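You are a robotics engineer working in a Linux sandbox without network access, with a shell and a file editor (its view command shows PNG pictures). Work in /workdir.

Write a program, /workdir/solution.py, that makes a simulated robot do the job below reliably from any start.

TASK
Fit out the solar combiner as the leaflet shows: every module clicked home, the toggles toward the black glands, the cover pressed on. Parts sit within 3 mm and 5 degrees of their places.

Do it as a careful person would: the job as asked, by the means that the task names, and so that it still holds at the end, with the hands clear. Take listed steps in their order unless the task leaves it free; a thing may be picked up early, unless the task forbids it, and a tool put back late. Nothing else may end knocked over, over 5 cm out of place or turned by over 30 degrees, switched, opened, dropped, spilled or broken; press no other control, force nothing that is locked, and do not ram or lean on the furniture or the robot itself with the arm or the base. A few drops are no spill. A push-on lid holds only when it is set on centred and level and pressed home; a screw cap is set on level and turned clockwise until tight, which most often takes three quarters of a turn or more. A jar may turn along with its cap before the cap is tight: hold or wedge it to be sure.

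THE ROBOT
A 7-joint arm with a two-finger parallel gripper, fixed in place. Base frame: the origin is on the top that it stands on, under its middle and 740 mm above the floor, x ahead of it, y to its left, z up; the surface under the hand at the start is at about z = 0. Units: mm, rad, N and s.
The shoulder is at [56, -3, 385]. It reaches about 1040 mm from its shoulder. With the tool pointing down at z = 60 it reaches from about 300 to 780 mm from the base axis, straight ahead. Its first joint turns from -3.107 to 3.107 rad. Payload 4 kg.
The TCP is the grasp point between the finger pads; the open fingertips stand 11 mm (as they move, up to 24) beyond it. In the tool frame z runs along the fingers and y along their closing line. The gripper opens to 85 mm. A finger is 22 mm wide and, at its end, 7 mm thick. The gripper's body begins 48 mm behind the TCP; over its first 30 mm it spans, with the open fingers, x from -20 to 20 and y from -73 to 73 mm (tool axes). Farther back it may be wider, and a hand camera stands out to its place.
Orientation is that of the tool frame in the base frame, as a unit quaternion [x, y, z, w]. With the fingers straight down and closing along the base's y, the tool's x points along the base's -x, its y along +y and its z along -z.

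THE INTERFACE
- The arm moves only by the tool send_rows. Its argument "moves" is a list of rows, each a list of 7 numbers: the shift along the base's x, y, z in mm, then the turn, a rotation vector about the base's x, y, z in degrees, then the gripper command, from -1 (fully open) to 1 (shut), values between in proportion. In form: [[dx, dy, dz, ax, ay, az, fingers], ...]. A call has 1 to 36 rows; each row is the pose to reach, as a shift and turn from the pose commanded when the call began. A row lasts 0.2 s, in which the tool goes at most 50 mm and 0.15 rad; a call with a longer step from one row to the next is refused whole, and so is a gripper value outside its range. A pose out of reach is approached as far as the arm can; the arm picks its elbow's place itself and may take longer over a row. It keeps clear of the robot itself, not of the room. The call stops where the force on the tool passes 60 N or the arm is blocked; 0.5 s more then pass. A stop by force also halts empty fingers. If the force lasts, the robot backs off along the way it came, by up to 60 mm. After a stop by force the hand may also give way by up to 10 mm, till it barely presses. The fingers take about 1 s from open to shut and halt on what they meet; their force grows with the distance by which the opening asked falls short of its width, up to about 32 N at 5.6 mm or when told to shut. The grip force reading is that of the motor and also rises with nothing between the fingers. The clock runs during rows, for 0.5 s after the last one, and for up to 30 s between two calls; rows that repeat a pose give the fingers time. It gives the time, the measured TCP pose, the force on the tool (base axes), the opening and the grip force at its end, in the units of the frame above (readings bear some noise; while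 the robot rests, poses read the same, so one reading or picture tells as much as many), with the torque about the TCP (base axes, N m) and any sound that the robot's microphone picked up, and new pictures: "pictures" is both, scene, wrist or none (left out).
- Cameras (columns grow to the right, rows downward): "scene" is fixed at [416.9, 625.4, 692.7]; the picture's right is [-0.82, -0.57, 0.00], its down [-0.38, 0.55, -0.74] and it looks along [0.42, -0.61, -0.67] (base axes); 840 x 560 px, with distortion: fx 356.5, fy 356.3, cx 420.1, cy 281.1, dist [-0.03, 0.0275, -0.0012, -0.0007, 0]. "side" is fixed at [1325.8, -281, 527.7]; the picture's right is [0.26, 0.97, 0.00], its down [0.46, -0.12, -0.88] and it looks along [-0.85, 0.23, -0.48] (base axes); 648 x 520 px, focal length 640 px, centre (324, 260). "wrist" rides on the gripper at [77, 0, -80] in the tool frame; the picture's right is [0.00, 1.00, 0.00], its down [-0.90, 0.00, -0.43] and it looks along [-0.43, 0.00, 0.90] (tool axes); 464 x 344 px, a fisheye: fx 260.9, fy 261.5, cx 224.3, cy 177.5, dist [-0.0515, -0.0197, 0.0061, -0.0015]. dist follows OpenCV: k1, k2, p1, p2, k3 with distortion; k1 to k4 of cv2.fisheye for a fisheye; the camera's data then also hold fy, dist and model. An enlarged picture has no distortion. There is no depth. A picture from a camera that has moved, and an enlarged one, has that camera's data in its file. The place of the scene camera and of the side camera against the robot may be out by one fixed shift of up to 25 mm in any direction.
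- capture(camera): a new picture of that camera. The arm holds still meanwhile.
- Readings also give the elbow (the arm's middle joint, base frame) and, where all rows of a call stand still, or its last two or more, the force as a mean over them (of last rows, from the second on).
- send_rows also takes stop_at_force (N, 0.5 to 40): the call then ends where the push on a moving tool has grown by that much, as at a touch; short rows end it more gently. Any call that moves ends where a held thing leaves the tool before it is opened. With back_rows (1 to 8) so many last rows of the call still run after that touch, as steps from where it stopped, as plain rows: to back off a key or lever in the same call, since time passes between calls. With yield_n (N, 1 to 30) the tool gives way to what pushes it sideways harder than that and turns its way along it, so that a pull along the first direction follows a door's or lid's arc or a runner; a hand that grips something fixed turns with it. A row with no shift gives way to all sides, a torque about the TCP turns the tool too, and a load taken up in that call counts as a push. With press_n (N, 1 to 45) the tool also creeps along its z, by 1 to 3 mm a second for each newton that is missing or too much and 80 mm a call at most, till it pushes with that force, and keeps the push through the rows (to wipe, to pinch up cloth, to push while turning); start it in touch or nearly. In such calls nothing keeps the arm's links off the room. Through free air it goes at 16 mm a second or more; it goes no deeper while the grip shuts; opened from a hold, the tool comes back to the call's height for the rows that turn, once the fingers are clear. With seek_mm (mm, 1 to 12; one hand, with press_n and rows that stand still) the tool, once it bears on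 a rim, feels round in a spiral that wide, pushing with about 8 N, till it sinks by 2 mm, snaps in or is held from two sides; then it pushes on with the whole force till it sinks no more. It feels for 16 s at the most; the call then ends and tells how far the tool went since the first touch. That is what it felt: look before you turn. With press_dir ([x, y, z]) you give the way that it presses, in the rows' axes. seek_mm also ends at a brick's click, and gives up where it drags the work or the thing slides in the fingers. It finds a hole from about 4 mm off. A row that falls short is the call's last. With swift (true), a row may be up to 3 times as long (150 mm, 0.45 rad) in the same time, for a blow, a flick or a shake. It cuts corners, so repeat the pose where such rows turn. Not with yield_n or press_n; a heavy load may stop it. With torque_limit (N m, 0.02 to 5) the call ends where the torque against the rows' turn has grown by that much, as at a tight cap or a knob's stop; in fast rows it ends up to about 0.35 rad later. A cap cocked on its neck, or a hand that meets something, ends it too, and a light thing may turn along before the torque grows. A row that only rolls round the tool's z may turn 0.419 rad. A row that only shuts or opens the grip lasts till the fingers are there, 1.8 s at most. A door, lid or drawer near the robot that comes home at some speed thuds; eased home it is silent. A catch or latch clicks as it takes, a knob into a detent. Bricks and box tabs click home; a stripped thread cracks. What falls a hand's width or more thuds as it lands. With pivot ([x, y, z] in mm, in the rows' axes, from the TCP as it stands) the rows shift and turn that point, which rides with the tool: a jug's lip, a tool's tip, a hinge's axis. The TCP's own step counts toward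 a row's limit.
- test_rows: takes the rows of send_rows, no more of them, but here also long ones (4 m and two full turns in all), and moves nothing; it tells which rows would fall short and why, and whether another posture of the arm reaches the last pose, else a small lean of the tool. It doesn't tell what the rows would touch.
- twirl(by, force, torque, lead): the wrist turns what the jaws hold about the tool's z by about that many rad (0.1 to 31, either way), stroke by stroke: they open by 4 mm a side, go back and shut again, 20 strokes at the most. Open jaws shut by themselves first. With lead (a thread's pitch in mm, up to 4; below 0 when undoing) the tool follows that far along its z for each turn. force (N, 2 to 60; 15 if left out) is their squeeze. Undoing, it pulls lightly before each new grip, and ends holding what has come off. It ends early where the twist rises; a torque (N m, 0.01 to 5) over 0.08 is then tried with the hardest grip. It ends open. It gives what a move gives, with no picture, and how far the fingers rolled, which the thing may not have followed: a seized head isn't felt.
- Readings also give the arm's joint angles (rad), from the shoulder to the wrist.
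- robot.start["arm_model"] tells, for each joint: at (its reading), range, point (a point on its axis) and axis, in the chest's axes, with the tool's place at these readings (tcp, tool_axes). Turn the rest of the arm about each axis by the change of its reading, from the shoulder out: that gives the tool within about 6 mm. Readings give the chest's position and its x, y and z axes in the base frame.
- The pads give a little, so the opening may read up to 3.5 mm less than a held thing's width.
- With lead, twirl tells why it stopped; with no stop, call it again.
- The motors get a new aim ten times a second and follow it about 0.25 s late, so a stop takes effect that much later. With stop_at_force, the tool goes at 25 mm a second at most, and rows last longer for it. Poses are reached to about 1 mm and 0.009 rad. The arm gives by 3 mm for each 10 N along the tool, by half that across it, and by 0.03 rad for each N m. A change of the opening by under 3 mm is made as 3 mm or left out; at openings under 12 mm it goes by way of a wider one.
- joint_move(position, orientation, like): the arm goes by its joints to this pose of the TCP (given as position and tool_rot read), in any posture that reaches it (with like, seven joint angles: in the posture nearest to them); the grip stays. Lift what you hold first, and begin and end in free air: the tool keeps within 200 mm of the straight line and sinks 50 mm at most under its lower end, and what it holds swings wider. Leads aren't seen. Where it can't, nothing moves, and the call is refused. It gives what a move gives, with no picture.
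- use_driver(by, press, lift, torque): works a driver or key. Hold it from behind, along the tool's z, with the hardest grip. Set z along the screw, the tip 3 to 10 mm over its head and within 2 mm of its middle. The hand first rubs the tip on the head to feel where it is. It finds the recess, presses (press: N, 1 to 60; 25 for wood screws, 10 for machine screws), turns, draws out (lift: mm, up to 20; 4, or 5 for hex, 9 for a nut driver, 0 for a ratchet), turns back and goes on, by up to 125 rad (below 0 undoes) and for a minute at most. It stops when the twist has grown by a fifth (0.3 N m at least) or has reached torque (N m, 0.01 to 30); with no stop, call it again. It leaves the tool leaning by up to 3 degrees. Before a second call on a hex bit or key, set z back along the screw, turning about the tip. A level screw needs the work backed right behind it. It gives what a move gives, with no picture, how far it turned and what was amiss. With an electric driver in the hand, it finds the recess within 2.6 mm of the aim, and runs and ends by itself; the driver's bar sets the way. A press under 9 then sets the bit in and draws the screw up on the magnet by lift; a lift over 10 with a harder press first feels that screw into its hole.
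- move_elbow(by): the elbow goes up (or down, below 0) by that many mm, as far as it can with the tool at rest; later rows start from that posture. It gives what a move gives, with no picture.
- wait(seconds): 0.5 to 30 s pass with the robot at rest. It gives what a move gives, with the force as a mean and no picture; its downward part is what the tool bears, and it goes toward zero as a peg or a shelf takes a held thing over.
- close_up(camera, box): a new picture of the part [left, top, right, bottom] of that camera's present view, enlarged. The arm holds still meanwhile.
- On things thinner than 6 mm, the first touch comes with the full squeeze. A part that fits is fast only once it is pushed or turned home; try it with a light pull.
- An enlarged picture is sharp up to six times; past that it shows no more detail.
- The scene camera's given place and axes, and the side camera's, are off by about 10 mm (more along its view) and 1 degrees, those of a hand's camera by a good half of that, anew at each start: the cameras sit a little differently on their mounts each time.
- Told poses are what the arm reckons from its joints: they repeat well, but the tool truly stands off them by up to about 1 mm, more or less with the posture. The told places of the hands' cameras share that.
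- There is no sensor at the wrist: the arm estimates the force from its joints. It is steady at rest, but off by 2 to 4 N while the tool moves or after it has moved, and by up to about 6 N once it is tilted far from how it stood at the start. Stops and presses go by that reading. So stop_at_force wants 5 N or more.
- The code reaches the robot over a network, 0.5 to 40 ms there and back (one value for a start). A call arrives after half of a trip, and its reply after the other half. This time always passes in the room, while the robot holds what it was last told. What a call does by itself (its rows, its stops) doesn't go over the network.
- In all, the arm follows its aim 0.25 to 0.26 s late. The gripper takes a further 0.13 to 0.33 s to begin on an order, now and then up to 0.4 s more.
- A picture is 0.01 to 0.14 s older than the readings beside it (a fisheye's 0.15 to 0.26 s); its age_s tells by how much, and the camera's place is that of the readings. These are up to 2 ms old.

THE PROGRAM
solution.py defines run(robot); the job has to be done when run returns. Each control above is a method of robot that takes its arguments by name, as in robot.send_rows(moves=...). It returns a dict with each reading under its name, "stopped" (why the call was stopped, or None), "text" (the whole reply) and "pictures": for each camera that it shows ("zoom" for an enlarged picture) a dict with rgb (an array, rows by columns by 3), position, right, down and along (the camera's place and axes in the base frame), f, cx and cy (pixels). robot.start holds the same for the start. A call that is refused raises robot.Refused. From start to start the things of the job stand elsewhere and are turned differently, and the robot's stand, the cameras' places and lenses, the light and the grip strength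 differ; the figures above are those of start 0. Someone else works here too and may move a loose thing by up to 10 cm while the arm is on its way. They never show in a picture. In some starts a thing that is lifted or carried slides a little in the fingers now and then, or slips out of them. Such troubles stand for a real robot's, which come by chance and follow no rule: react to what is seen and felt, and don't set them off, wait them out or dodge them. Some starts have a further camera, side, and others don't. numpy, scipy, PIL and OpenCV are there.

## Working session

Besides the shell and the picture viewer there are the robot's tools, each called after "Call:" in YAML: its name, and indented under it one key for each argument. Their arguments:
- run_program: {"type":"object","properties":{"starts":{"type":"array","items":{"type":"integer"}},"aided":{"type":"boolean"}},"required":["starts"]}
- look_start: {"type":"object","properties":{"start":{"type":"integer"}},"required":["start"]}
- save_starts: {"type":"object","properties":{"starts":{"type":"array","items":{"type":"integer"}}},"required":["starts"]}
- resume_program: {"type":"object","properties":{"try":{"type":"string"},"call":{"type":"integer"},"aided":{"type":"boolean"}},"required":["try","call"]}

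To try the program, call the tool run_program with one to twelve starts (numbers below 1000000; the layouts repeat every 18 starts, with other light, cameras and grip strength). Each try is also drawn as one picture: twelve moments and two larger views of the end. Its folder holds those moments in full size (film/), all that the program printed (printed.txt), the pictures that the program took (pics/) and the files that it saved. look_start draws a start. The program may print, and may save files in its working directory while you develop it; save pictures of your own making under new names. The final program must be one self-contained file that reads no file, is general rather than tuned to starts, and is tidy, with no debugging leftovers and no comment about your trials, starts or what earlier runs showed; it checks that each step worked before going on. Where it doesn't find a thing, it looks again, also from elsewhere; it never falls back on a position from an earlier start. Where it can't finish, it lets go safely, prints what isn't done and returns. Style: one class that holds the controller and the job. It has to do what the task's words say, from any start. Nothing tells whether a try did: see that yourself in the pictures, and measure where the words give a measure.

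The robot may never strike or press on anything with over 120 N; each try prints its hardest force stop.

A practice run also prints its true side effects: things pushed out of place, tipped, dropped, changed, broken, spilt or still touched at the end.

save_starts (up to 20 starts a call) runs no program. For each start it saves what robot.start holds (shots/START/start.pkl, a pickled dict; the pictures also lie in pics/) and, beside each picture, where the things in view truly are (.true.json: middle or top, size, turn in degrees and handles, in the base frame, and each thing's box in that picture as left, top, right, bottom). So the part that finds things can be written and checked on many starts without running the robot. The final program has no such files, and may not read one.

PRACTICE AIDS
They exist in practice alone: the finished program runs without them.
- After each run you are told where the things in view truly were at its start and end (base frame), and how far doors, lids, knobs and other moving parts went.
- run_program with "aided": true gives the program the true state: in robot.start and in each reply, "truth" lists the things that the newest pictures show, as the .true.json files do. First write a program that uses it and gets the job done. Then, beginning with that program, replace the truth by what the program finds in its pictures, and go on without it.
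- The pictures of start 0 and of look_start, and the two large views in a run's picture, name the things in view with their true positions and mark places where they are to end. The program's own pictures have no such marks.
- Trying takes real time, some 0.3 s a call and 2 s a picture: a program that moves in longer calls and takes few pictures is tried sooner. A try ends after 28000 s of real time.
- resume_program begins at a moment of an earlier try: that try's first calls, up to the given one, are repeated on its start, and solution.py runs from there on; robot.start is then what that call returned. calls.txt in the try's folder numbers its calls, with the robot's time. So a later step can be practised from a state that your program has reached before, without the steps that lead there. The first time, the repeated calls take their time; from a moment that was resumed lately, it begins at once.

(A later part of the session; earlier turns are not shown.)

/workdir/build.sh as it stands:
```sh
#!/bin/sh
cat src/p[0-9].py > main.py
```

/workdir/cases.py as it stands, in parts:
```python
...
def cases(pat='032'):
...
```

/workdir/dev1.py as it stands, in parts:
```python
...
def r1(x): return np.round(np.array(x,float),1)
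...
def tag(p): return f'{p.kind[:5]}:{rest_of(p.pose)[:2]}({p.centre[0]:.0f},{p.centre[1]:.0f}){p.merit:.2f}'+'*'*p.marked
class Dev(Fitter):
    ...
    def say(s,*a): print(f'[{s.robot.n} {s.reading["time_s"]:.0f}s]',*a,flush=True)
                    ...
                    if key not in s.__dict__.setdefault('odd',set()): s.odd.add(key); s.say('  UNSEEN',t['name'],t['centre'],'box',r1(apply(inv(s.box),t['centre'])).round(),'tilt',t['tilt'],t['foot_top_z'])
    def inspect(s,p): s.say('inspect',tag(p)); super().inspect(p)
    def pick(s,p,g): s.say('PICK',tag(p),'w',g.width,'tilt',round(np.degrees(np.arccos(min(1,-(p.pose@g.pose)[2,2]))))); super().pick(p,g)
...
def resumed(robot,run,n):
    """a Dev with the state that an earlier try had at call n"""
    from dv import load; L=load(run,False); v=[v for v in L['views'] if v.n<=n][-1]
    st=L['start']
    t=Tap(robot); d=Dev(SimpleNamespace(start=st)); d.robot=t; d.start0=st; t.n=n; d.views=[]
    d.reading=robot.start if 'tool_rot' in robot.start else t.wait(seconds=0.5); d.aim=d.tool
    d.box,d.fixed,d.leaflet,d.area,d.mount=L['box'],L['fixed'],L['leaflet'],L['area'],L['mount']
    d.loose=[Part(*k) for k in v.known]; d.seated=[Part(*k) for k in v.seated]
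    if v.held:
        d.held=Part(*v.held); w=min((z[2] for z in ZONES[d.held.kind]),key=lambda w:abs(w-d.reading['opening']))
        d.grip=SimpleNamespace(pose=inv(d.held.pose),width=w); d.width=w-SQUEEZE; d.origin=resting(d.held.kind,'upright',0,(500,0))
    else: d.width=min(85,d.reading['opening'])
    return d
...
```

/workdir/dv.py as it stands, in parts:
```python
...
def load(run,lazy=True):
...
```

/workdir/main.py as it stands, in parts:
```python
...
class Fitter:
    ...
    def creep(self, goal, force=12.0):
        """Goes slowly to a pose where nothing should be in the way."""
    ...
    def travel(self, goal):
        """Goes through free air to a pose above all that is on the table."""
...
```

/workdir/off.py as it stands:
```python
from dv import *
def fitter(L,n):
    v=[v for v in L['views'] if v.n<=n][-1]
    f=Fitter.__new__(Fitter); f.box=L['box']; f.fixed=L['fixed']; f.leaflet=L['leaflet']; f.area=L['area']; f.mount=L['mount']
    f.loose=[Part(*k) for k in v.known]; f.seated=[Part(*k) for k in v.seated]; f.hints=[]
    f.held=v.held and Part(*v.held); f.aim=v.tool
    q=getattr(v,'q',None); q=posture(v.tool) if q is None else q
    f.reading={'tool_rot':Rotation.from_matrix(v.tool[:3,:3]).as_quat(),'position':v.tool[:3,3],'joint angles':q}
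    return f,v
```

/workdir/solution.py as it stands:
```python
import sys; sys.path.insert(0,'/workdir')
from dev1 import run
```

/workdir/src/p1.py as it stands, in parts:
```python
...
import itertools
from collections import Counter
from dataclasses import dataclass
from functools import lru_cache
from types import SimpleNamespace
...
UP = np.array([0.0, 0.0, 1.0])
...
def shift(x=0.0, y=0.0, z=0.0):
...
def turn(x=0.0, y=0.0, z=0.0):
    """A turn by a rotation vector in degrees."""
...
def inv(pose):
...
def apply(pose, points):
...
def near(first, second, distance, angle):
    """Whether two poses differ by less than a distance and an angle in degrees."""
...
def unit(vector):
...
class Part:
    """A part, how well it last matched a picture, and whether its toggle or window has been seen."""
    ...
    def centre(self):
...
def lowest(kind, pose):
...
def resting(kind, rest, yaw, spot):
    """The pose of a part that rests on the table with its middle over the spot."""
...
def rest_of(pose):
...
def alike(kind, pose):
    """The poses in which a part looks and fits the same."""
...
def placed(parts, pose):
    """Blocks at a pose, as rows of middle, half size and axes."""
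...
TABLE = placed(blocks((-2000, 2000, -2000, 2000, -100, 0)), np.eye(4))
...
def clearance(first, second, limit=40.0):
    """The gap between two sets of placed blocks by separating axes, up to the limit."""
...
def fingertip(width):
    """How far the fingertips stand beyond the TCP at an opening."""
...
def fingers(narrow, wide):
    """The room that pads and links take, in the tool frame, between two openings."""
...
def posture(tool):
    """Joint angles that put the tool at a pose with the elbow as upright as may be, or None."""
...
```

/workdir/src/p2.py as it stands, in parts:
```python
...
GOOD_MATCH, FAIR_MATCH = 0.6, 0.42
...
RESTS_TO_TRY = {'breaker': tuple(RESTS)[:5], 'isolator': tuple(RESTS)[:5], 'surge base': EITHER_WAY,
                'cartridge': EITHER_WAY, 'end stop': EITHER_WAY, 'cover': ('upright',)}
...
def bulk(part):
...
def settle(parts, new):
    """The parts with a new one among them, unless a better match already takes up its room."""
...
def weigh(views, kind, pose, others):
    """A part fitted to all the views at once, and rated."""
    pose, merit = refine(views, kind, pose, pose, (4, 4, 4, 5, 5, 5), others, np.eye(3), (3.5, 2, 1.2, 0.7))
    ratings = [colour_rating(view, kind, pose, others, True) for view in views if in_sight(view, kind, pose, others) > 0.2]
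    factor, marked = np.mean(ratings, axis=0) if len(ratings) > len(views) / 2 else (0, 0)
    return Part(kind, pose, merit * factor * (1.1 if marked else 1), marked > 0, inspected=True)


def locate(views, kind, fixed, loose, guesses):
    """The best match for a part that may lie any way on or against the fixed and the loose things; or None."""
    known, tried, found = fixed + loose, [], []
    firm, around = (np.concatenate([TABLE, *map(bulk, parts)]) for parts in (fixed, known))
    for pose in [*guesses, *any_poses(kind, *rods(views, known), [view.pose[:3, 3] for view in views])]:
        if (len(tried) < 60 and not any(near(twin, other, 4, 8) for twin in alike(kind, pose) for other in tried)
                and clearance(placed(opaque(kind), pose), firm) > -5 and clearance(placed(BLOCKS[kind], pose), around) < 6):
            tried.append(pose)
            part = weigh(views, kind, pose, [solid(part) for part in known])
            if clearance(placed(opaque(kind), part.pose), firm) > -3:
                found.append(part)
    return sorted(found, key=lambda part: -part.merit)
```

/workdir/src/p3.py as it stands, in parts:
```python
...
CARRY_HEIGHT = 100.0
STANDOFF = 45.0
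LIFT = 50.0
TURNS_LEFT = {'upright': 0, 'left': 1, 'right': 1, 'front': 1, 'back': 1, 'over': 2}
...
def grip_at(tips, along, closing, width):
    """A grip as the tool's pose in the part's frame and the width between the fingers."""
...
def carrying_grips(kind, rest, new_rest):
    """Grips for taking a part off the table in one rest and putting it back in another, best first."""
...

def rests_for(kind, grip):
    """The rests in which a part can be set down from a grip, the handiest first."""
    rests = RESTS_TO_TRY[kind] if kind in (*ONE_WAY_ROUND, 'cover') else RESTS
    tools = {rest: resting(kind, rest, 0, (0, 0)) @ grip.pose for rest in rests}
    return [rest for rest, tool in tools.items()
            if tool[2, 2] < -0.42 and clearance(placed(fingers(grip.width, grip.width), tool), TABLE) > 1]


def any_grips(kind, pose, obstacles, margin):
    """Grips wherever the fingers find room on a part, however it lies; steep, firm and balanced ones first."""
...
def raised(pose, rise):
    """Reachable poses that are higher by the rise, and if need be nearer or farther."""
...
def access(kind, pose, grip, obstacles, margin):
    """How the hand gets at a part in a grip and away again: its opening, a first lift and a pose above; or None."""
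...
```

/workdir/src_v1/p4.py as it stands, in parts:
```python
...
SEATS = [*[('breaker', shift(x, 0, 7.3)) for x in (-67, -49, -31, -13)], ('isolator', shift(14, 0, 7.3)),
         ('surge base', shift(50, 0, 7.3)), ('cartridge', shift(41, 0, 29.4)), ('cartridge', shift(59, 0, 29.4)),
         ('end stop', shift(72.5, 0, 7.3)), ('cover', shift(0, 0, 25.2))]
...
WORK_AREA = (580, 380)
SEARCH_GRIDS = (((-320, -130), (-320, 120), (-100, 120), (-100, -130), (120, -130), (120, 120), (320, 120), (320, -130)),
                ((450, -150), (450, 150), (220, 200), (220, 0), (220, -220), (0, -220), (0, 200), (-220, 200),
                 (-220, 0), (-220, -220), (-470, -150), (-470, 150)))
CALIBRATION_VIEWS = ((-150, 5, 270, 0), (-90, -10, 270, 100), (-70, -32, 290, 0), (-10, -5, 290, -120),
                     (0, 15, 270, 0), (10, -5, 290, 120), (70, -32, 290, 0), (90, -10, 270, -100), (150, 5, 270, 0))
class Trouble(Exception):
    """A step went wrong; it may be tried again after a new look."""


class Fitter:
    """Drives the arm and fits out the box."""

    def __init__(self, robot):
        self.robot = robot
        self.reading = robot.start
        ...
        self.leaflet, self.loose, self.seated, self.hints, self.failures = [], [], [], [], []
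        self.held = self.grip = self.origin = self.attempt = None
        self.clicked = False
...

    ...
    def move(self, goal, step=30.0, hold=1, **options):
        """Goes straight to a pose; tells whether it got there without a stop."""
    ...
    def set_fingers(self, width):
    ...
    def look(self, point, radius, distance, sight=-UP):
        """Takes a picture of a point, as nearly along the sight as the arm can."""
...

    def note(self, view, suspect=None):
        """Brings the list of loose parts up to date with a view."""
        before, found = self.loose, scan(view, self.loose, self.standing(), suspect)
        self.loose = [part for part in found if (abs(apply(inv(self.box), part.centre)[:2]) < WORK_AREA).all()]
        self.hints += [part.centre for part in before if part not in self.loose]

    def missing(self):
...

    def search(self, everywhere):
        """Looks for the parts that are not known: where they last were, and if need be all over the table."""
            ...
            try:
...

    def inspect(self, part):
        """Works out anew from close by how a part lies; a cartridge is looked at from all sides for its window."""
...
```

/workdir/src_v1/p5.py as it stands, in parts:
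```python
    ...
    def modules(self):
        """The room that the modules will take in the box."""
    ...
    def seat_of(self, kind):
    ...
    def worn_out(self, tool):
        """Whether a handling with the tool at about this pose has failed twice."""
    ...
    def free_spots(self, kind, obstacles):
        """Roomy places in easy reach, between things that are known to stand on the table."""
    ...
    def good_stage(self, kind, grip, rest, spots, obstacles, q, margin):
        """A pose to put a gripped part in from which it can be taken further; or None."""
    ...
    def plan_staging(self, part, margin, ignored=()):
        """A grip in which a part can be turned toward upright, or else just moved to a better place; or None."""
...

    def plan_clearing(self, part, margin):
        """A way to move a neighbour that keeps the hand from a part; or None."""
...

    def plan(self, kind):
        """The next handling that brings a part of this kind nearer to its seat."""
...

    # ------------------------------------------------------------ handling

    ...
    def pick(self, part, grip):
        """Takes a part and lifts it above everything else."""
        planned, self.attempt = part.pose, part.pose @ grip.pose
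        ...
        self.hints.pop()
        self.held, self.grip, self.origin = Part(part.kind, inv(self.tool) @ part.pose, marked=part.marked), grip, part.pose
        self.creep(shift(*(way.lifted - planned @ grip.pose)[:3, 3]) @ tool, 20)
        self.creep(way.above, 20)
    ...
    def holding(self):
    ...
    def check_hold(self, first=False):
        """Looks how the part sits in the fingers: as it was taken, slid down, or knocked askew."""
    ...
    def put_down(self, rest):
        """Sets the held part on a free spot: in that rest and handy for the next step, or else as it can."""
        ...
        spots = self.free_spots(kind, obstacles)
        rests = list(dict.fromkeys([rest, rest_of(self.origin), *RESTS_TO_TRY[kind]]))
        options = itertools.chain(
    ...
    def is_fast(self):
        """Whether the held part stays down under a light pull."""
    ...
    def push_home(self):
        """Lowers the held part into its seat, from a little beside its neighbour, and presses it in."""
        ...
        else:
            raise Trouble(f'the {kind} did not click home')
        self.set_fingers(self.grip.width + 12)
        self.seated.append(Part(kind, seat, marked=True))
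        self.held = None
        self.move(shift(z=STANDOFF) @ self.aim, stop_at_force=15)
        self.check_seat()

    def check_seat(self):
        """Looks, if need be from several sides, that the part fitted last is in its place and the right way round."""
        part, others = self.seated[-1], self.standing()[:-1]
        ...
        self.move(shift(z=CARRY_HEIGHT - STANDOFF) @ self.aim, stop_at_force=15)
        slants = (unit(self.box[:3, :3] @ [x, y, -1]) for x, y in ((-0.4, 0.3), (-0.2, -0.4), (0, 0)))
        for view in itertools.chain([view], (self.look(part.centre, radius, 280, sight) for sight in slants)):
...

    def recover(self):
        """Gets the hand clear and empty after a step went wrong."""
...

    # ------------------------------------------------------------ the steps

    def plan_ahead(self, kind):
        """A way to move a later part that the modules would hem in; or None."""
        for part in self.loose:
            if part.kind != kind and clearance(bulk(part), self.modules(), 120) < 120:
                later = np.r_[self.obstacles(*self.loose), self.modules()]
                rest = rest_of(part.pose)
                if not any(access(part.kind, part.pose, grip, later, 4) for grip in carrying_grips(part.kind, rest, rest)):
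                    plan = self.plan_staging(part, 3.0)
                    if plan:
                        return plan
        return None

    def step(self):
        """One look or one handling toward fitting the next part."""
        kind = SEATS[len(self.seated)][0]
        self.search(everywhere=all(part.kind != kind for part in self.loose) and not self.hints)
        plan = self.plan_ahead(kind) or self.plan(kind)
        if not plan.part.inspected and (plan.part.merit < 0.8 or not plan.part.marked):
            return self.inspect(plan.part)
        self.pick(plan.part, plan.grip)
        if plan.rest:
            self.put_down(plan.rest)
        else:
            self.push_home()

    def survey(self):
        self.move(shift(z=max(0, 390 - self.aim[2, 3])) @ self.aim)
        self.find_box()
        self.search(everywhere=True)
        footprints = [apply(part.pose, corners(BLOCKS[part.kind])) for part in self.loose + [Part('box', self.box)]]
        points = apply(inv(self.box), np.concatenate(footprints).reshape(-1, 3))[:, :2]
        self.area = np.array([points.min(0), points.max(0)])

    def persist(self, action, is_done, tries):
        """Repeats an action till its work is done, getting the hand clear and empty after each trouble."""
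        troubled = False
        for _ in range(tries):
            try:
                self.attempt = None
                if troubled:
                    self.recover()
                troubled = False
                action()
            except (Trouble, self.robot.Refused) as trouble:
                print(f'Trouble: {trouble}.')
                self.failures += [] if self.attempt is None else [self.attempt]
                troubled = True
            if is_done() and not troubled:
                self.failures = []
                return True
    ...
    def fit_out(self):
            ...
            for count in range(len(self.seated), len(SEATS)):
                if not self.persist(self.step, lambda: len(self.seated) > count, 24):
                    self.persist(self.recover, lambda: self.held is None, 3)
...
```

```bash
cd /workdir && python3 - <<'E'
def sub(s,a,b):
    assert s.count(a)==1,(s.count(a),a); return s.replace(a,b)
s=open('src/p1.py').read()
s=sub(s,"from collections import Counter\n","from collections import Counter\nfrom contextlib import suppress\n")
open('src/p1.py','w').write(s)
s=open('src/p2.py').read()
s=sub(s,"    return sorted(found, key=lambda part: -part.merit)\n","    return max((part for part in found if part.merit > GOOD_MATCH), key=lambda part: part.merit, default=None)\n")
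open('src/p2.py','w').write(s)
s=open('src/p3.py').read()
s=sub(s,"def rests_for(kind, grip):","def rests_for(kind, grip, margin):")
s=sub(s,"tool[2, 2] < -0.42 and clearance(placed(fingers(grip.width, grip.width), tool), TABLE) > 1]","tool[2, 2] < -0.38 and clearance(placed(fingers(grip.width, grip.width), tool), TABLE) >= margin]")
open('src/p3.py','w').write(s)
s=open('src/p4.py').read()
a=s.index('    def search(self'); b=s.index('    def inspect(self')
s=s[:a]+'''    def slant(self, x, y):
        """A line of sight that leans from straight down by so much along the box's axes."""
        return unit(self.box[:3, :3] @ [x, y, -1])

    def study(self, point):
        """Looks at a place from all round for missing parts, also for such as lean or lie on something."""
        views = []
        for x, y in ROUND_VIEWS:
            with suppress(Trouble):
                views.append(self.look(point, 150, 330, self.slant(x, y)))
                self.note(views[-1])
            if not self.missing():
                return
        fixed = [Part('box', self.box), *self.seated]
        found = [locate(views, kind, fixed, self.loose, [self.seat_of(kind)]) for kind in self.missing() if len(views) > 2]
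        for part in filter(None, found):
            self.loose = settle(self.loose, part)

    def search(self):
        """Looks for the parts that are not known: where they last were, all over the table, and at what is odd there."""
        studied = []

        def study_new(points):
            for point in points:
                if self.missing() and all(np.linalg.norm(point - other) > 60 for other in studied):
                    studied.append(point)
                    self.study(point)

        study_new(self.hints[::-1])
        for lean, grid in zip(SEARCH_SLANTS, itertools.cycle(SEARCH_GRIDS)):
            riddles = []
            for x, y in grid:
                if self.missing():
                    with suppress(Trouble):
                        view = self.look(apply(self.box, [x, y, 20]), 200, 400, self.slant(*lean))
                        self.note(view)
                        riddles += [riddle for riddle in view.riddles if self.in_area(riddle[1])]
            if self.area is not None:
                riddles.sort(key=lambda riddle: -riddle[0])
                study_new([apply(self.box, [0, 0, 20]), *(point for _, point in riddles[:6])])
        self.hints = []

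'''+s[b:]
s=sub(s,'''    def note(self''','''    def in_area(self, point):
        return (abs(apply(inv(self.box), point)[:2]) < WORK_AREA).all()

    def note(self''')
s=sub(s,"if (abs(apply(inv(self.box), part.centre)[:2]) < WORK_AREA).all()]","if self.in_area(part.centre)]")
s=sub(s,"CALIBRATION_VIEWS = ","SEARCH_SLANTS = ((0, 0), (0.35, 0.35), (-0.35, 0.35), (0, -0.45))\nROUND_VIEWS = ((0, 0), (0.3, 0.45), (-0.3, -0.45), (0.55, 0), (-0.55, 0), (-0.3, 0.45), (0.3, -0.45))\nCALIBRATION_VIEWS = ")
s=sub(s,"self.held = self.grip = self.origin = self.attempt = None","self.held = self.grip = self.attempt = None")
s=sub(s,'''    """A step went wrong; it may be tried again after a new look."""
''','''    """A step went wrong; it may be tried again after a new look."""

    def __init__(self, text, tries=1):
        super().__init__(text)
        self.tries = tries
''')
open('src/p4.py','w').write(s)
s=open('src/p5.py').read()
s=sub(s,'''    def plan_clearing(self''','''    def plan_salvage(self, part, margin):
        """Any grip in which a part can be taken, however it lies, and set down in a handier way; or None."""
        obstacles = self.obstacles(part)
        spots = self.free_spots(part.kind, obstacles)
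        grips = (grip for grip in any_grips(part.kind, part.pose, obstacles, margin) if not self.worn_out(part.pose @ grip.pose))
        for grip in itertools.islice(grips, 600):
            rests = rests_for(part.kind, grip, 1.5)
            if rests and access(part.kind, part.pose, grip, obstacles, margin):
                for rest in rests:
                    if self.good_stage(part.kind, grip, rest, spots, obstacles, posture(part.pose @ grip.pose), 8) is not None:
                        return SimpleNamespace(part=part, grip=grip, rest=rest)
        return None

    def plan_clearing(self''')
a=s.index('    def plan(self'); b=s.index('    # ------------------------------------------------------------ handling')
s=s[:a]+'''    def plan_ahead(self, kind):
        """A way to move a later part that the modules would hem in; or None."""
        for part in self.loose:
            if part.kind != kind and clearance(bulk(part), self.modules(), 120) < 120:
                later = np.r_[self.obstacles(*self.loose), self.modules()]
                rest = rest_of(part.pose)
                if not any(access(part.kind, part.pose, grip, later, 4) for grip in carrying_grips(part.kind, rest, rest)):
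                    plan = self.plan_staging(part, 3.0)
                    if plan:
                        return plan
        return None

    def plan(self, parts, planners):
        """The first handling of one of the parts that a planner finds, if it can with room to spare."""
        for margin, planner, part in itertools.product((3.0, 1.0), planners, parts):
            plan = planner(part, margin)
            if plan:
                return plan
        self.failures = []
        for part in parts:
            self.inspect(part)
        raise Trouble(f'no way to take the {parts[0].kind}', tries=3)

'''+s[b:]
a=s.index('    def plan_ahead(self',s.index('the steps')); b=s.index('    def survey')
s=s[:a]+'''    def step(self):
        """One look or one handling toward fitting the next part; what has gone astray is put right first."""
        kind = SEATS[len(self.seated)][0]
        if self.hints or all(part.kind != kind for part in self.loose):
            self.search()
        strays = sorted((part for part in self.loose if part.astray), key=lambda part: -part.centre[2])
        parts = sorted((part for part in self.loose if part.kind == kind),
                       key=lambda part: (TURNS_LEFT[rest_of(part.pose)], -part.merit))
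        if strays:
            plan = self.plan(strays, [self.plan_salvage])
        elif parts:
            planners = self.plan_fitting, self.plan_staging, self.plan_clearing, self.plan_salvage
            plan = self.plan_ahead(kind) or self.plan(parts, planners)
        else:
            raise Trouble(f'the {kind} was not found', tries=12)
        if not plan.part.inspected and (plan.part.merit < 0.8 or not plan.part.marked):
            return self.inspect(plan.part)
        self.pick(plan.part, plan.grip)
        if self.held and plan.rest:
            self.put_down(plan.rest)
        elif self.held:
            self.push_home()

'''+s[b:]
s=sub(s,"self.search(everywhere=True)","self.search()")
s=sub(s,'''        self.held, self.grip, self.origin = Part(part.kind, inv(self.tool) @ part.pose, marked=part.marked), grip, part.pose
''','''        self.held, self.grip = Part(part.kind, inv(self.tool) @ part.pose, marked=part.marked), grip
        if any(near(pose, self.seat_of(part.kind), 6, 6) for pose in alike(part.kind, part.pose)) and self.is_fast():
            return self.leave_seated()
''')
s=sub(s,'''"""Takes a part and lifts it above everything else."""''','''"""Takes a part and lifts it above everything else, unless it has fallen into its seat and is fast there."""''')
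s=sub(s,"rests = list(dict.fromkeys([rest, rest_of(self.origin), *RESTS_TO_TRY[kind]]))","rests = sorted(rests_for(kind, grip, 0), key=lambda name: name != rest)")
s=sub(s,'''            raise Trouble(f'the {kind} did not click home')
        self.set_fingers(self.grip.width + 12)
        self.seated.append(Part(kind, seat, marked=True))
        self.held = None
        self.move(shift(z=STANDOFF) @ self.aim, stop_at_force=15)
''','''            raise Trouble(f'the {kind} did not click home')
        self.leave_seated()

    def leave_seated(self):
        self.set_fingers(self.grip.width + 12)
        self.seated.append(Part(self.held.kind, self.seat_of(self.held.kind), marked=True))
        self.held = None
        self.move(self.aim @ shift(z=-STANDOFF), stop_at_force=15)
''')
s=sub(s,"slants = (unit(self.box[:3, :3] @ [x, y, -1]) for x, y in","slants = (self.slant(x, y) for x, y in")
a=s.index('    def recover(self'); b=s.index('    # ------------------------------------------------------------ the steps')
s=s[:a]+'''    def rise(self):
        """Lifts the hand and its load above all that is on the table; tells whether nothing held it back."""
        bottom = lowest(self.held.kind, self.tool @ self.held.pose) if self.held else apply(self.tool, [0, 0, 24])[2]
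        higher = next(raised(self.aim, max(CARRY_HEIGHT + 10 - bottom, 0)), self.aim)
        return (self.move(shift(z=min(higher[2, 3] - self.aim[2, 3], LIFT)) @ self.aim, stop_at_force=20)
                and self.move(higher, stop_at_force=20))

    def recover(self):
        """Gets the hand clear and empty after a step went wrong; a part that is caught is left where it is."""
        self.aim = self.tool
        self.move(self.aim, hold=3)
        if self.held and self.holding() and self.rise():
            self.check_hold()
            return self.put_down(rest_of(self.tool @ self.held.pose))
        if self.held:
            self.hints.append(apply(self.tool, self.held.centre) * [1, 1, 0] + 20 * UP)
            self.held = None
        if self.reading['grasp_force'] > 5:
            self.set_fingers(self.reading['opening'] + 12)
        if not self.rise():
            self.move(self.aim @ shift(z=-STANDOFF), stop_at_force=20)
            self.rise()

'''+s[b:]
a=s.index('        troubled = False\n        for _ in range(tries)'); b=s.index('            if is_done()')
s=s[:a]+'''        troubled = False
        while tries > 0:
            try:
                self.attempt = None
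                if troubled:
                    self.recover()
                troubled = False
                action()
                tries -= 1
            except (Trouble, self.robot.Refused) as trouble:
                print(f'Trouble: {trouble}.')
                self.failures += [] if self.attempt is None else [self.attempt]
                troubled, tries = True, tries - getattr(trouble, 'tries', 1)
'''+s[b:]
s=sub(s,"len(self.seated) > count, 24)","len(self.seated) > count, 30)")
open('src/p5.py','w').write(s)
E
./build.sh; cat runs/032_start54/solution.py; cat > t25.py <<'E'
from cases import *
import sys
S=[]
for c in cases():
    odd=c.t and (c.t['foot_top_z'][0]>1.5 or min(abs(c.t['tilt']-a) for a in (0,90,180))>3)
    if not odd: continue
    for v in c.views: v.image=v.image
    f=c.f; f.failures=[]
    if c.name=='55.1': f.note(c.views[0])
    p=locate(c.views,c.kind,[Part('box',f.box)]+f.seated,f.loose,[]); f.loose.append(p); S.append((c.name,f,p,c.views[1].rgb))
pickle.dump(S,open('odd.pkl','wb'))
E
python3 t25.py; cat > t26.py <<'E'
from off import *
for name,f,p,_ in pickle.load(open('odd.pkl','rb')):
    for m in (3,1):
        t=time.time(); pl=f.plan_salvage(p,m)
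        if pl: break
    g=pl and pl.grip
    print(name,p.kind,p.astray,m,pl and (pl.rest,g.width,apply(g.pose,[0,0,fingertip(g.width)]).round().tolist(),g.pose[:3,2].round(2).tolist(),round(np.degrees(np.arccos(-(p.pose@g.pose)[2,2])))),round(time.time()-t,1))
E
python3 t26.py
```

```text
import sys; sys.path.insert(0,'/workdir')
from dev1 import *
import dev1
def job(d):
    rng=np.random.default_rng(int(abs(d.box[0,3]*1000))); pre=int(rng.integers(0,3))
    for c in range(pre): d.persist(d.step,lambda: len(d.seated)>c,8)
    cover=next(p for p in d.loose if p.kind=='cover')
    B=lambda x,y: apply(d.box,[x,y,0]); u=rng.uniform; sg=rng.choice([-1,1])
    targets=[B(u(20,60),u(-30,30)),B(u(-60,60),-u(68,85)),apply(cover.pose,[u(-90,90),sg*u(20,70),0]),B(sg*u(90,105),u(-40,40)),B(u(-70,-20),u(20,70))]
    kinds=list(rng.permutation(['breaker','isolator','surge base','cartridge','end stop']))
    for i,(kind,T) in enumerate(zip(kinds,targets)):
        try:
            plan=next(filter(None,(d.plan_staging(p,3) for p in d.loose if p.kind==kind)),None)
            if not plan: continue
            d.pick(plan.part,plan.grip)
            for _ in range(60):
                P=turn(*rng.normal(0,18,2),0)@turn(z=u(0,360))@DOWN; c=apply(P@d.held.pose,middle(kind))
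                P=shift(*(T+[0,0,145]-c))@P
                if posture(P) is not None and d.travel_room(posture(P))>12: break
            d.travel(P); d.set_fingers(85); d.held=None; d.reading=d.robot.wait(seconds=1); d.move(shift(z=60)@d.aim)
            for x,y in ((0,0),(.5,.35),(-.5,.35),(-.35,-.5),(.35,-.5)):
                v=d.look(T+25*UP,150,330,unit(d.box[:3,:3]@[x,y,-1])); v.case=(i,kind,T)
            d.note(v)
        except Trouble as t: print('Trouble',t); d.recover()
    raise Trouble('end')
def run(robot): dev1.run(robot,None,job)
54.0 end stop True 1 None 0.4
54.2 cartridge True 3 ('left', 45, [-0.0, 0.0, 20.0], [-1.0, 0.0, 0.0], 0) 0.2
55.0 end stop True 1 ('left', 28, [-1.0, -6.0, 19.0], [-0.99, 0.13, 0.0], 5) 0.3Traceback (most recent call last):
  File "/workdir/t26.py", line 4, in <module>
    t=time.time(); pl=f.plan_salvage(p,m)
                      ~~~~~~~~~~~~~~^^^^^
  File "/workdir/main.py", line 1432, in plan_salvage
    spots = self.free_spots(part.kind, obstacles)
                            ^^^^^^^^^
AttributeError: 'NoneType' object has no attribute 'kind'
```

```bash
cd /workdir && sed -i "s/if c.name=='55.1': f.note(c.views\[0\])/if c.name=='55.1': [f.note(v) for v in c.views]/" t25.py && python3 t25.py && python3 t26.py; cat > t27.py <<'E'
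from off import *
name,f,p,rgb=pickle.load(open('odd.pkl','rb'))[0]
print((inv(f.box)@p.pose).round(2))
ob=f.obstacles(p)
G=list(any_grips(p.kind,p.pose,ob,1)); print(len(G))
for g in G[:6:2]:
    print(g.width,(inv(f.box)@p.pose@g.pose).round(2),rests_for(p.kind,g,1.5))
print(clearance(bulk(p),placed(BLOCKS['box'],f.box)))
E
python3 t27.py
```

```text
54.0 end stop True 1 None 0.5
54.2 cartridge True 3 ('left', 45, [-0.0, 0.0, 20.0], [-1.0, 0.0, 0.0], 0) 0.2
55.0 end stop True 1 ('left', 28, [-1.0, -6.0, 19.0], [-0.99, 0.13, 0.0], 5) 0.3
55.1 breaker True 3 ('upright', 45, [-2.0, 0.0, 53.0], [-0.8, 0.0, -0.6], 15) 0.5
58.4 isolator True 3 ('left', 80, [-9.0, 0.0, 38.0], [-1.0, 0.0, -0.01], 0) 0.5
61.0 breaker True 3 ('upright', 17.6, [0.0, 1.0, 36.0], [0.0, 0.13, -0.99], 0) 0.4
64.0 isolator True 3 ('left', 80, [-9.0, 0.0, 36.0], [-0.97, 0.0, -0.26], 1) 0.5
64.4 cartridge True 3 ('right', 45, [2.0, 0.0, 20.0], [0.98, 0.0, -0.18], 1) 0.2
68.0 surge base True 3 ('upright', 35.6, [0.0, 4.0, 9.0], [0.0, 0.13, -0.99], 0) 0.4
68.1 isolator True 3 ('upright', 35.6, [0.0, 5.0, 27.0], [0.0, 0.49, -0.87], 0) 0.5
68.4 cartridge True 3 ('right', 45, [2.0, 0.0, 19.0], [0.98, 0.0, -0.21], 4) 0.2
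[[ -0.     0.98   0.2   -8.34]
 [  0.    -0.2    0.98 -56.65]
 [  1.     0.01  -0.     8.84]
 [  0.     0.     0.     1.  ]]
2
45 [[ -0.1   -0.98  -0.17  -2.98]
 [ -0.49   0.2   -0.85 -29.33]
 [  0.87  -0.01  -0.5   27.21]
 [  0.     0.     0.     1.  ]] ['upright', 'left']
-0.9145242760118033
```

```bash
cd /workdir && cat >> t27.py <<'E'
B=placed(BLOCKS['box'],f.box)
for off in (-6,-3,0,3,6,9):
    g=grip_at(np.array([0,0,20+off]),np.array([-1.,0,0]),np.array([0,1.,0]),45)
    hand=placed(fingers(46,50),p.pose@g.pose)
    C=np.array([[clearance(h[None],b[None]) for b in ob] for h in hand]); i,j=np.unravel_index(C.argmin(),C.shape)
    print(off,C.min().round(1),i,j,apply(inv(f.box),ob[j,:3]).round(),ob[j,3:6])
print(fingers(46,50))
E
python3 t27.py | tail -32
```

```text
2
45 [[ -0.1   -0.98  -0.17  -2.98]
 [ -0.49   0.2   -0.85 -29.33]
 [  0.87  -0.01  -0.5   27.21]
 [  0.     0.     0.     1.  ]] ['upright', 'left']
-0.9145242760118033
-6 -3.1 5 63 [-67.   0.  32.] [ 8.8 40.  19.5]
-3 -3.1 5 63 [-67.   0.  32.] [ 8.8 40.  19.5]
0 -3.1 5 63 [-67.   0.  32.] [ 8.8 40.  19.5]
3 -3.1 5 63 [-67.   0.  32.] [ 8.8 40.  19.5]
6 -3.1 1 18 [6. 0. 8.] [81.95 17.2   3.4 ]
9 -3.1 1 18 [6. 0. 8.] [81.95 17.2   3.4 ]
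[[[-11.    23.     1.16]
  [ 11.    32.5   21.84]]

 [[-11.   -32.5    1.16]
  [ 11.   -23.    21.84]]

 [[-13.    23.   -16.84]
  [ 13.    40.     1.84]]

 [[-13.   -40.   -16.84]
  [ 13.   -23.     1.84]]

 [[-20.    23.   -48.  ]
  [ 20.    55.   -15.16]]

 [[-20.   -55.   -48.  ]
  [ 20.   -23.   -15.16]]

 [[-20.   -25.   -60.  ]
  [ 20.    25.   -45.  ]]]
```

```bash
cd /workdir && cat > sol_drop.py <<'E'
import sys; sys.path.insert(0,'/workdir')
from dev1 import *
import dev1
def job(d,N=1,P=0.6):
    rng=np.random.default_rng(int(abs(d.box[0,3]*1000))); done=Counter(); orig=d.push_home
    def push_home():
        k=len(d.seated); kind=d.held.kind
        if done[k]>=N or k in (1,2): return orig()
        done[k]+=1; seat=d.seat_of(kind); H=inv(d.held.pose)
        aside,level=(0,20) if kind=='cover' else (4,34 if kind=='cartridge' else 18)
        if rng.random()<P:
            h=rng.uniform(level,100); d.travel(seat@shift(aside,0,100)@H); d.creep(seat@shift(aside,0,h)@H); w=f'descent {h:.0f}'
        else:
            o=rng.normal(0,30,2); d.travel(seat@shift(*o,105)@turn(*rng.normal(0,5,2),rng.normal(0,15))@H); w=f'travel {o.round()}'
        d.say('DROP',kind,w); x=d.width; d.set_fingers(min(d.grip.width+5,85)); d.move(d.aim,hold=3); d.set_fingers(x)
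        raise Trouble('forced')
    d.push_home=push_home
def run(robot): dev1.run(robot,None,job)
E
python3 - <<'E'
s=open('/workdir/dev1.py').read()
s=s.replace("    def inspect(s,p):","""    def study(s,point):
        b=list(s.loose); n=s.robot.n; super().study(point); v=s.views[-1]; v.items=[(p.kind,p.pose) for p in s.loose]; v.known=[(p.kind,p.pose,p.merit,p.marked) for p in s.loose]
        s.say('study',r1(apply(inv(s.box),point)).round(),'calls',s.robot.n-n,[(tag(p),p.astray*1,apply(inv(s.box),p.centre).round().tolist(),round(np.degrees(np.arccos(p.pose[2,2]))),min((round(np.linalg.norm(p.centre-t['centre']),1) for t in v.truth or []),default=None)) for p in s.loose if p not in b].__str__().replace('np.float64','').replace('np.int64',''))
    def inspect(s,p):""")
s=s.replace("; d.origin=resting(d.held.kind,'upright',0,(500,0))","")
open('/workdir/dev1.py','w').write(s)
E
cp sol_drop.py solution.py; python3 mock.py 1 0.1 2>&1 | tail -5
```

```text
  File "/workdir/mock.py", line 39, in pick
    c=apply(s.origin,middle(p.kind))+s.rng.normal(0,30,3); P=resting(p.kind,s.rng.choice(RESTS_TO_TRY[p.kind]),s.rng.uniform(0,360),c)
            ^^^^^^^^
AttributeError: 'Mock' object has no attribute 'origin'
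 B B BuB BuB IlI  1
```

Call:
run_program:
  starts: [55,56,57,59]
  aided: true

```text
start 55: the program ran to its end; ended at 189 s after 95 calls; force stops 0; side effects: none; picture: runs/034_start55/film.png
truly, at the start (base frame, mm): string breaker middle [649.0, 80.0, 36.0], turned -176.0 degrees; string breaker middle [672.0, 177.0, 36.0], turned 149.0 degrees; string breaker middle [660.0, 278.0, 36.0], turned 163.0 degrees; string breaker middle [731.0, 63.0, 36.0], turned -148.0 degrees; main isolator middle [388.0, 280.0, 18.0], turned 104.0 degrees; surge base middle [520.0, 10.0, 18.0], turned 65.0 degrees; surge cartridge middle [135.0, 269.0, 9.0], turned -139.0 degrees; surge cartridge middle [511.0, 288.0, 9.0], turned -160.0 degrees; end stop middle [432.0, 26.0, 5.0], turned 41.0 degrees; clear cover middle [270.0, 29.0, 39.0], turned -159.0 degrees; leaflet middle [552.0, -189.0, 133.0], turned 179.0 degrees
truly, at the end (base frame, mm): string breaker middle [649.0, 80.0, 36.0], turned -176.0 degrees; string breaker middle [672.0, 177.0, 36.0], turned 149.0 degrees; string breaker middle [549.0, 278.0, 23.0], turned -161.0 degrees; string breaker middle [731.0, 63.0, 36.0], turned -148.0 degrees; main isolator middle [388.0, 280.0, 18.0], turned 104.0 degrees; surge base middle [520.0, 10.0, 18.0], turned 65.0 degrees; surge cartridge middle [135.0, 269.0, 9.0], turned -139.0 degrees; surge cartridge middle [510.0, 289.0, 9.0], turned -23.0 degrees; end stop middle [432.0, 26.0, 5.0], turned 41.0 degrees; clear cover middle [270.0, 29.0, 39.0], turned -159.0 degrees; leaflet middle [552.0, -189.0, 133.0], turned 179.0 degrees
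TypeError("can't multiply sequence by non-int of type 'numpy.bool'") seated 0 picks 1 troubles 1 cpu 48 wall 110

start 56: the program ran to its end; ended at 191 s after 96 calls; force stops 0; side effects: none; picture: runs/034_start56/film.png
truly, at the start (base frame, mm): string breaker middle [578.0, 314.0, 36.0], turned -134.0 degrees; string breaker middle [658.0, 317.0, 36.0], turned -129.0 degrees; string breaker middle [708.0, 381.0, 36.0], turned -162.0 degrees; string breaker middle [573.0, 416.0, 36.0], turned -127.0 degrees; main isolator middle [555.0, 131.0, 18.0], turned 100.0 degrees; surge base middle [564.0, 517.0, 18.0], turned -130.0 degrees; surge cartridge middle [400.0, 477.0, 9.0], turned 106.0 degrees; surge cartridge middle [303.0, 268.0, 9.0], turned 161.0 degrees; end stop middle [394.0, 361.0, 5.0], turned -48.0 degrees; clear cover middle [321.0, -30.0, 39.0], turned -150.0 degrees
truly, at the end (base frame, mm): string breaker middle [578.0, 314.0, 36.0], turned -134.0 degrees; string breaker middle [493.0, 274.0, 43.0], turned -135.0 degrees; string breaker middle [708.0, 381.0, 36.0], turned -162.0 degrees; string breaker middle [573.0, 416.0, 36.0], turned -127.0 degrees; main isolator middle [555.0, 131.0, 18.0], turned 100.0 degrees; surge base middle [564.0, 517.0, 18.0], turned -130.0 degrees; surge cartridge middle [400.0, 477.0, 9.0], turned 106.0 degrees; surge cartridge middle [303.0, 268.0, 9.0], turned 161.0 degrees; end stop middle [394.0, 361.0, 5.0], turned -48.0 degrees; clear cover middle [321.0, -30.0, 39.0], turned -150.0 degrees; leaflet middle [626.0, -89.0, 133.0], turned -142.0 degrees
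TypeError("can't multiply sequence by non-int of type 'numpy.bool'") seated 0 picks 1 troubles 1 cpu 24 wall 88

start 57: the program ran to its end; ended at 167 s after 96 calls; force stops 0; side effects: none; picture: runs/034_start57/film.png
truly, at the start (base frame, mm): string breaker middle [369.0, 50.0, 36.0], turned 49.0 degrees; string breaker middle [464.0, -43.0, 36.0], turned 27.0 degrees; string breaker middle [390.0, -99.0, 36.0], turned 31.0 degrees; string breaker middle [371.0, -150.0, 36.0], turned 54.0 degrees; main isolator middle [589.0, -23.0, 18.0], turned 149.0 degrees; surge base middle [260.0, 100.0, 18.0], turned 122.0 degrees; surge cartridge middle [325.0, 186.0, 9.0], turned -21.0 degrees; surge cartridge middle [774.0, 130.0, 9.0], turned -173.0 degrees; end stop middle [676.0, 264.0, 5.0], turned 147.0 degrees; clear cover middle [619.0, 386.0, 39.0], turned 56.0 degrees
truly, at the end (base frame, mm): string breaker middle [369.0, 50.0, 36.0], turned 49.0 degrees; string breaker middle [464.0, -43.0, 36.0], turned 27.0 degrees; string breaker middle [390.0, -99.0, 36.0], turned 31.0 degrees; string breaker middle [396.0, 109.0, 55.0], turned 45.0 degrees; main isolator middle [589.0, -23.0, 18.0], turned 149.0 degrees; surge base middle [260.0, 100.0, 18.0], turned 122.0 degrees; surge cartridge middle [325.0, 186.0, 9.0], turned -21.0 degrees; surge cartridge middle [774.0, 130.0, 9.0], turned -173.0 degrees; end stop middle [676.0, 264.0, 5.0], turned 147.0 degrees; clear cover middle [619.0, 386.0, 39.0], turned 56.0 degrees; leaflet middle [286.0, 381.0, 133.0], turned 46.0 degrees
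TypeError("can't multiply sequence by non-int of type 'numpy.bool'") seated 0 picks 1 troubles 1 cpu 31 wall 92

start 59: the program ran to its end; ended at 173 s after 96 calls; force stops 0; side effects: none; picture: runs/034_start59/film.png
truly, at the start (base frame, mm): string breaker middle [640.0, -126.0, 36.0], turned 145.0 degrees; string breaker middle [638.0, -325.0, 36.0], turned 132.0 degrees; string breaker middle [695.0, -345.0, 36.0], turned 151.0 degrees; string breaker middle [713.0, -403.0, 36.0], turned 137.0 degrees; main isolator middle [527.0, -452.0, 18.0], turned -73.0 degrees; surge base middle [770.0, -506.0, 18.0], turned -96.0 degrees; surge cartridge middle [311.0, 80.0, 9.0], turned 11.0 degrees; surge cartridge middle [384.0, 3.0, 9.0], turned 40.0 degrees; end stop middle [554.0, 14.0, 5.0], turned -100.0 degrees; clear cover middle [257.0, -127.0, 39.0], turned 110.0 degrees
truly, at the end (base frame, mm): string breaker middle [486.0, -230.0, 21.0], turned 85.0 degrees; string breaker middle [638.0, -325.0, 36.0], turned 132.0 degrees; string breaker middle [695.0, -345.0, 36.0], turned 151.0 degrees; string breaker middle [713.0, -403.0, 36.0], turned 137.0 degrees; main isolator middle [527.0, -452.0, 18.0], turned -73.0 degrees; surge base middle [770.0, -506.0, 18.0], turned -96.0 degrees; surge cartridge middle [311.0, 80.0, 9.0], turned 11.0 degrees; surge cartridge middle [384.0, 3.0, 9.0], turned 40.0 degrees; end stop middle [554.0, 14.0, 5.0], turned -100.0 degrees; clear cover middle [257.0, -127.0, 39.0], turned 110.0 degrees; leaflet middle [297.0, -537.0, 133.0], turned 142.0 degrees
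TypeError("can't multiply sequence by non-int of type 'numpy.bool'") seated 0 picks 1 troubles 1 cpu 24 wall 86
```

```bash
cd /workdir && sed -i 's/(1.1 if marked else 1), marked > 0, inspected/(1.1 if marked else 1), bool(marked), inspected/' src/p2.py && ./build.sh && sed -i 's/c=apply(s.origin,middle(p.kind))/c=p.centre/' mock.py && cat mock.py
```

```text
"""Planner test without pictures or physics: python3 mock.py seed [layouts]"""
from lay import *
import sys,time,io,contextlib,traceback
B=pickle.load(open('/workdir/boxes.pkl','rb'))
class Mock(Fitter):
    def __init__(s,k,rng,drop):
        T=layout(k); s.box=shift(*B[k][:2,3])@turn(z=45*round(heading(B[k][:3,0])/45)); s.rng=rng; s.drop=drop; s.log=[]
        s.loose=[Part(NAME[t['name']],pose_of(t,180*rng.integers(2)),1,True,True) for t in T if t['name'] in NAME]
        s.seated,s.hints,s.failures,s.leaflet=[],[],[],[]; s.held=s.attempt=None; s.width=85
        s.fixed=placed(STAND,np.eye(4))
        for lf in [t for t in T if t['name']=='leaflet']:
            foot=shift(*lf['centre'][:2],0)@turn(z=lf['yaw'])
            if foot[:3,1]@s.box[:3,1]<0: foot=foot@turn(z=180)
            foot=foot@shift(y=-96); wall=apply(inv(s.box)@foot,[(-210,195,0),(210,195,0)])[:,1].max()
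            s.fixed=np.r_[s.fixed,placed(blocks((-220,220,-8,150,-20,330)),foot@turn(x=-33)),placed(blocks((-2000,2000,wall,wall+500,0,2000)),s.box)]
        fp=[apply(p.pose,corners(BLOCKS[p.kind])) for p in s.loose+[Part('box',s.box)]]
        P=apply(inv(s.box),np.concatenate(fp).reshape(-1,3))[:,:2]; s.area=np.array([P.min(0),P.max(0)])
        s.reading={'opening':85,'grasp_force':0,'ft_force':[0,0,0],'stopped':None}
        s.at(shift(*s.box[:2,3],330)@turn(z=180)@DOWN); s.n=len(s.loose); s.legs=0; s.robot=SimpleNamespace(Refused=KeyboardInterrupt)
    def at(s,p,q=None):
        q=posture(p) if q is None else q
        if q is None: s.log.append('?reach'); q=s.joints
        s.aim=p; s.reading.update({'position':p[:3,3],'tool_rot':Rotation.from_matrix(p[:3,:3]).as_quat(),'joint angles':q})
    def move(s,g,*a,**k): s.at(g); s.clicked=True; return True
    def leg(s,q): s.at(links(q)[2],q); s.legs+=1
    def set_fingers(s,w): s.width=min(w,85); s.reading['opening']=w+SQUEEZE
    def picture(s,*a): pass
    def note(s,v): pass
    def search(s,**k): s.hints=[]
    def inspect(s,p): pass
    def holding(s): return True
    def check_hold(s,**k): pass
    def check_seat(s): pass
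    def press(s,**k): pass
    def pick(s,p,g):
        s.log.append(p.kind[0].upper() if p.kind!='cover' else 'V'); super().pick(p,g)
        if s.rng.random()<s.drop and p.kind!='cover':
            for _ in range(200):
                c=p.centre+s.rng.normal(0,30,3); P=resting(p.kind,s.rng.choice(RESTS_TO_TRY[p.kind]),s.rng.uniform(0,360),c)
                if clearance(placed(BLOCKS[p.kind],P),s.obstacles())>0: break
            s.loose.append(Part(p.kind,P,1,True,True)); s.held=None; s.log.append('~'+rest_of(P)[0]); raise Trouble('drop')
    def put_down(s,rest): super().put_down(rest); s.log.append(rest_of(s.loose[-1].pose)[0])
    def push_home(s): super().push_home(); s.log.append(' ')
if __name__=='__main__':
  seed=int(sys.argv[1]); drop=float(sys.argv[2])
  for k in map(int,sys.argv[3:]) if sys.argv[3:] else range(18):
    m=Mock(k,np.random.default_rng(seed*100+k),drop); t0=time.time(); o=io.StringIO(); end='ok'
    with contextlib.redirect_stdout(o):
        try: m.fit_out(); end='ok' if len(m.seated)==10 else 'FAIL'
        except Exception: end=traceback.format_exc()
    tr=Counter(l[9:] for l in o.getvalue().splitlines() if 'drop' not in l and 'Trouble' in l)
    print(k,m.n,end,''.join(m.log),dict(tr) or '',round(time.time()-t0),flush=True)
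```

Call:
run_program:
  starts: [55,56,57,59]
  aided: true

```text
start 55: the program ran to its end; ended at 2338 s after 1298 calls; force stops 0; side effects: none; picture: runs/035_start55/film.png
truly, at the start (base frame, mm): string breaker middle [649.0, 80.0, 36.0], turned -176.0 degrees; string breaker middle [672.0, 177.0, 36.0], turned 149.0 degrees; string breaker middle [660.0, 278.0, 36.0], turned 163.0 degrees; string breaker middle [731.0, 63.0, 36.0], turned -148.0 degrees; main isolator middle [388.0, 280.0, 18.0], turned 104.0 degrees; surge base middle [520.0, 10.0, 18.0], turned 65.0 degrees; surge cartridge middle [135.0, 269.0, 9.0], turned -139.0 degrees; surge cartridge middle [511.0, 288.0, 9.0], turned -160.0 degrees; end stop middle [432.0, 26.0, 5.0], turned 41.0 degrees; clear cover middle [270.0, 29.0, 39.0], turned -159.0 degrees; leaflet middle [552.0, -189.0, 133.0], turned 179.0 degrees
truly, at the end (base frame, mm): string breaker middle [511.0, 145.0, 43.0], turned -180.0 degrees; string breaker middle [547.0, 145.0, 43.0], turned 180.0 degrees; string breaker middle [529.0, 145.0, 43.0], turned 180.0 degrees; string breaker middle [493.0, 145.0, 43.0], turned 180.0 degrees; main isolator middle [466.0, 145.0, 43.0], turned 180.0 degrees; surge base middle [430.0, 145.0, 30.0], turned 0.0 degrees; surge cartridge middle [439.0, 145.0, 51.0], turned 0.0 degrees; surge cartridge middle [421.0, 145.0, 51.0], turned 180.0 degrees; end stop middle [407.0, 145.0, 24.0], turned 0.0 degrees; clear cover middle [480.0, 145.0, 65.0], turned 180.0 degrees; leaflet middle [552.0, -189.0, 133.0], turned 179.0 degrees
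done seated 10 picks 38 troubles 8 cpu 149 wall 859

start 56: the program ran to its end; ended at 2465 s after 1359 calls; force stops 0; side effects: none; picture: runs/035_start56/film.png
truly, at the start (base frame, mm): string breaker middle [578.0, 314.0, 36.0], turned -134.0 degrees; string breaker middle [658.0, 317.0, 36.0], turned -129.0 degrees; string breaker middle [708.0, 381.0, 36.0], turned -162.0 degrees; string breaker middle [573.0, 416.0, 36.0], turned -127.0 degrees; main isolator middle [555.0, 131.0, 18.0], turned 100.0 degrees; surge base middle [564.0, 517.0, 18.0], turned -130.0 degrees; surge cartridge middle [400.0, 477.0, 9.0], turned 106.0 degrees; surge cartridge middle [303.0, 268.0, 9.0], turned 161.0 degrees; end stop middle [394.0, 361.0, 5.0], turned -48.0 degrees; clear cover middle [321.0, -30.0, 39.0], turned -150.0 degrees
truly, at the end (base frame, mm): string breaker middle [484.0, 265.0, 43.0], turned -135.0 degrees; string breaker middle [496.0, 277.0, 43.0], turned -135.0 degrees; string breaker middle [458.0, 239.0, 43.0], turned -135.0 degrees; string breaker middle [471.0, 252.0, 43.0], turned -135.0 degrees; main isolator middle [439.0, 220.0, 43.0], turned -135.0 degrees; surge base middle [414.0, 195.0, 30.0], turned 45.0 degrees; surge cartridge middle [407.0, 188.0, 51.0], turned -135.0 degrees; surge cartridge middle [419.0, 200.0, 51.0], turned 45.0 degrees; end stop middle [398.0, 171.0, 26.0], turned -142.0 degrees; clear cover middle [502.0, 496.0, 39.0], turned -90.0 degrees; leaflet middle [626.0, -89.0, 133.0], turned -142.0 degrees
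done seated 8 picks 40 troubles 23 cpu 159 wall 903

start 57: the program ran to its end; ended at 2714 s after 1372 calls; force stops 0; side effects: none; picture: runs/035_start57/film.png
truly, at the start (base frame, mm): string breaker middle [369.0, 50.0, 36.0], turned 49.0 degrees; string breaker middle [464.0, -43.0, 36.0], turned 27.0 degrees; string breaker middle [390.0, -99.0, 36.0], turned 31.0 degrees; string breaker middle [371.0, -150.0, 36.0], turned 54.0 degrees; main isolator middle [589.0, -23.0, 18.0], turned 149.0 degrees; surge base middle [260.0, 100.0, 18.0], turned 122.0 degrees; surge cartridge middle [325.0, 186.0, 9.0], turned -21.0 degrees; surge cartridge middle [774.0, 130.0, 9.0], turned -173.0 degrees; end stop middle [676.0, 264.0, 5.0], turned 147.0 degrees; clear cover middle [619.0, 386.0, 39.0], turned 56.0 degrees
truly, at the end (base frame, mm): string breaker middle [436.0, 89.0, 43.0], turned 45.0 degrees; string breaker middle [423.0, 76.0, 43.0], turned 45.0 degrees; string breaker middle [461.0, 115.0, 43.0], turned 45.0 degrees; string breaker middle [448.0, 102.0, 43.0], turned 45.0 degrees; main isolator middle [480.0, 134.0, 43.0], turned 45.0 degrees; surge base middle [506.0, 159.0, 30.0], turned -135.0 degrees; surge cartridge middle [511.0, 165.0, 51.0], turned 45.0 degrees; surge cartridge middle [499.0, 153.0, 51.0], turned 45.0 degrees; end stop middle [515.0, 187.0, 25.0], turned 47.0 degrees; clear cover middle [622.0, 388.0, 39.0], turned 56.0 degrees; leaflet middle [286.0, 381.0, 133.0], turned 46.0 degrees
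done seated 8 picks 33 troubles 16 cpu 374 wall 1160

start 59: the program ran to its end; ended at 2870 s after 1566 calls; force stops 0; side effects: none; picture: runs/035_start59/film.png
truly, at the start (base frame, mm): string breaker middle [640.0, -126.0, 36.0], turned 145.0 degrees; string breaker middle [638.0, -325.0, 36.0], turned 132.0 degrees; string breaker middle [695.0, -345.0, 36.0], turned 151.0 degrees; string breaker middle [713.0, -403.0, 36.0], turned 137.0 degrees; main isolator middle [527.0, -452.0, 18.0], turned -73.0 degrees; surge base middle [770.0, -506.0, 18.0], turned -96.0 degrees; surge cartridge middle [311.0, 80.0, 9.0], turned 11.0 degrees; surge cartridge middle [384.0, 3.0, 9.0], turned 40.0 degrees; end stop middle [554.0, 14.0, 5.0], turned -100.0 degrees; clear cover middle [257.0, -127.0, 39.0], turned 110.0 degrees
truly, at the end (base frame, mm): string breaker middle [487.0, -211.0, 43.0], turned 135.0 degrees; string breaker middle [525.0, -249.0, 43.0], turned 135.0 degrees; string breaker middle [512.0, -236.0, 43.0], turned 135.0 degrees; string breaker middle [499.0, -223.0, 43.0], turned 135.0 degrees; main isolator middle [467.0, -192.0, 43.0], turned 135.0 degrees; surge base middle [442.0, -166.0, 30.0], turned 135.0 degrees; surge cartridge middle [436.0, -160.0, 51.0], turned -45.0 degrees; surge cartridge middle [449.0, -173.0, 51.0], turned 135.0 degrees; end stop middle [426.0, -150.0, 24.0], turned 135.0 degrees; clear cover middle [477.0, -201.0, 65.0], turned -45.0 degrees; leaflet middle [297.0, -537.0, 133.0], turned 142.0 degrees
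done seated 10 picks 50 troubles 17 cpu 264 wall 1124
```

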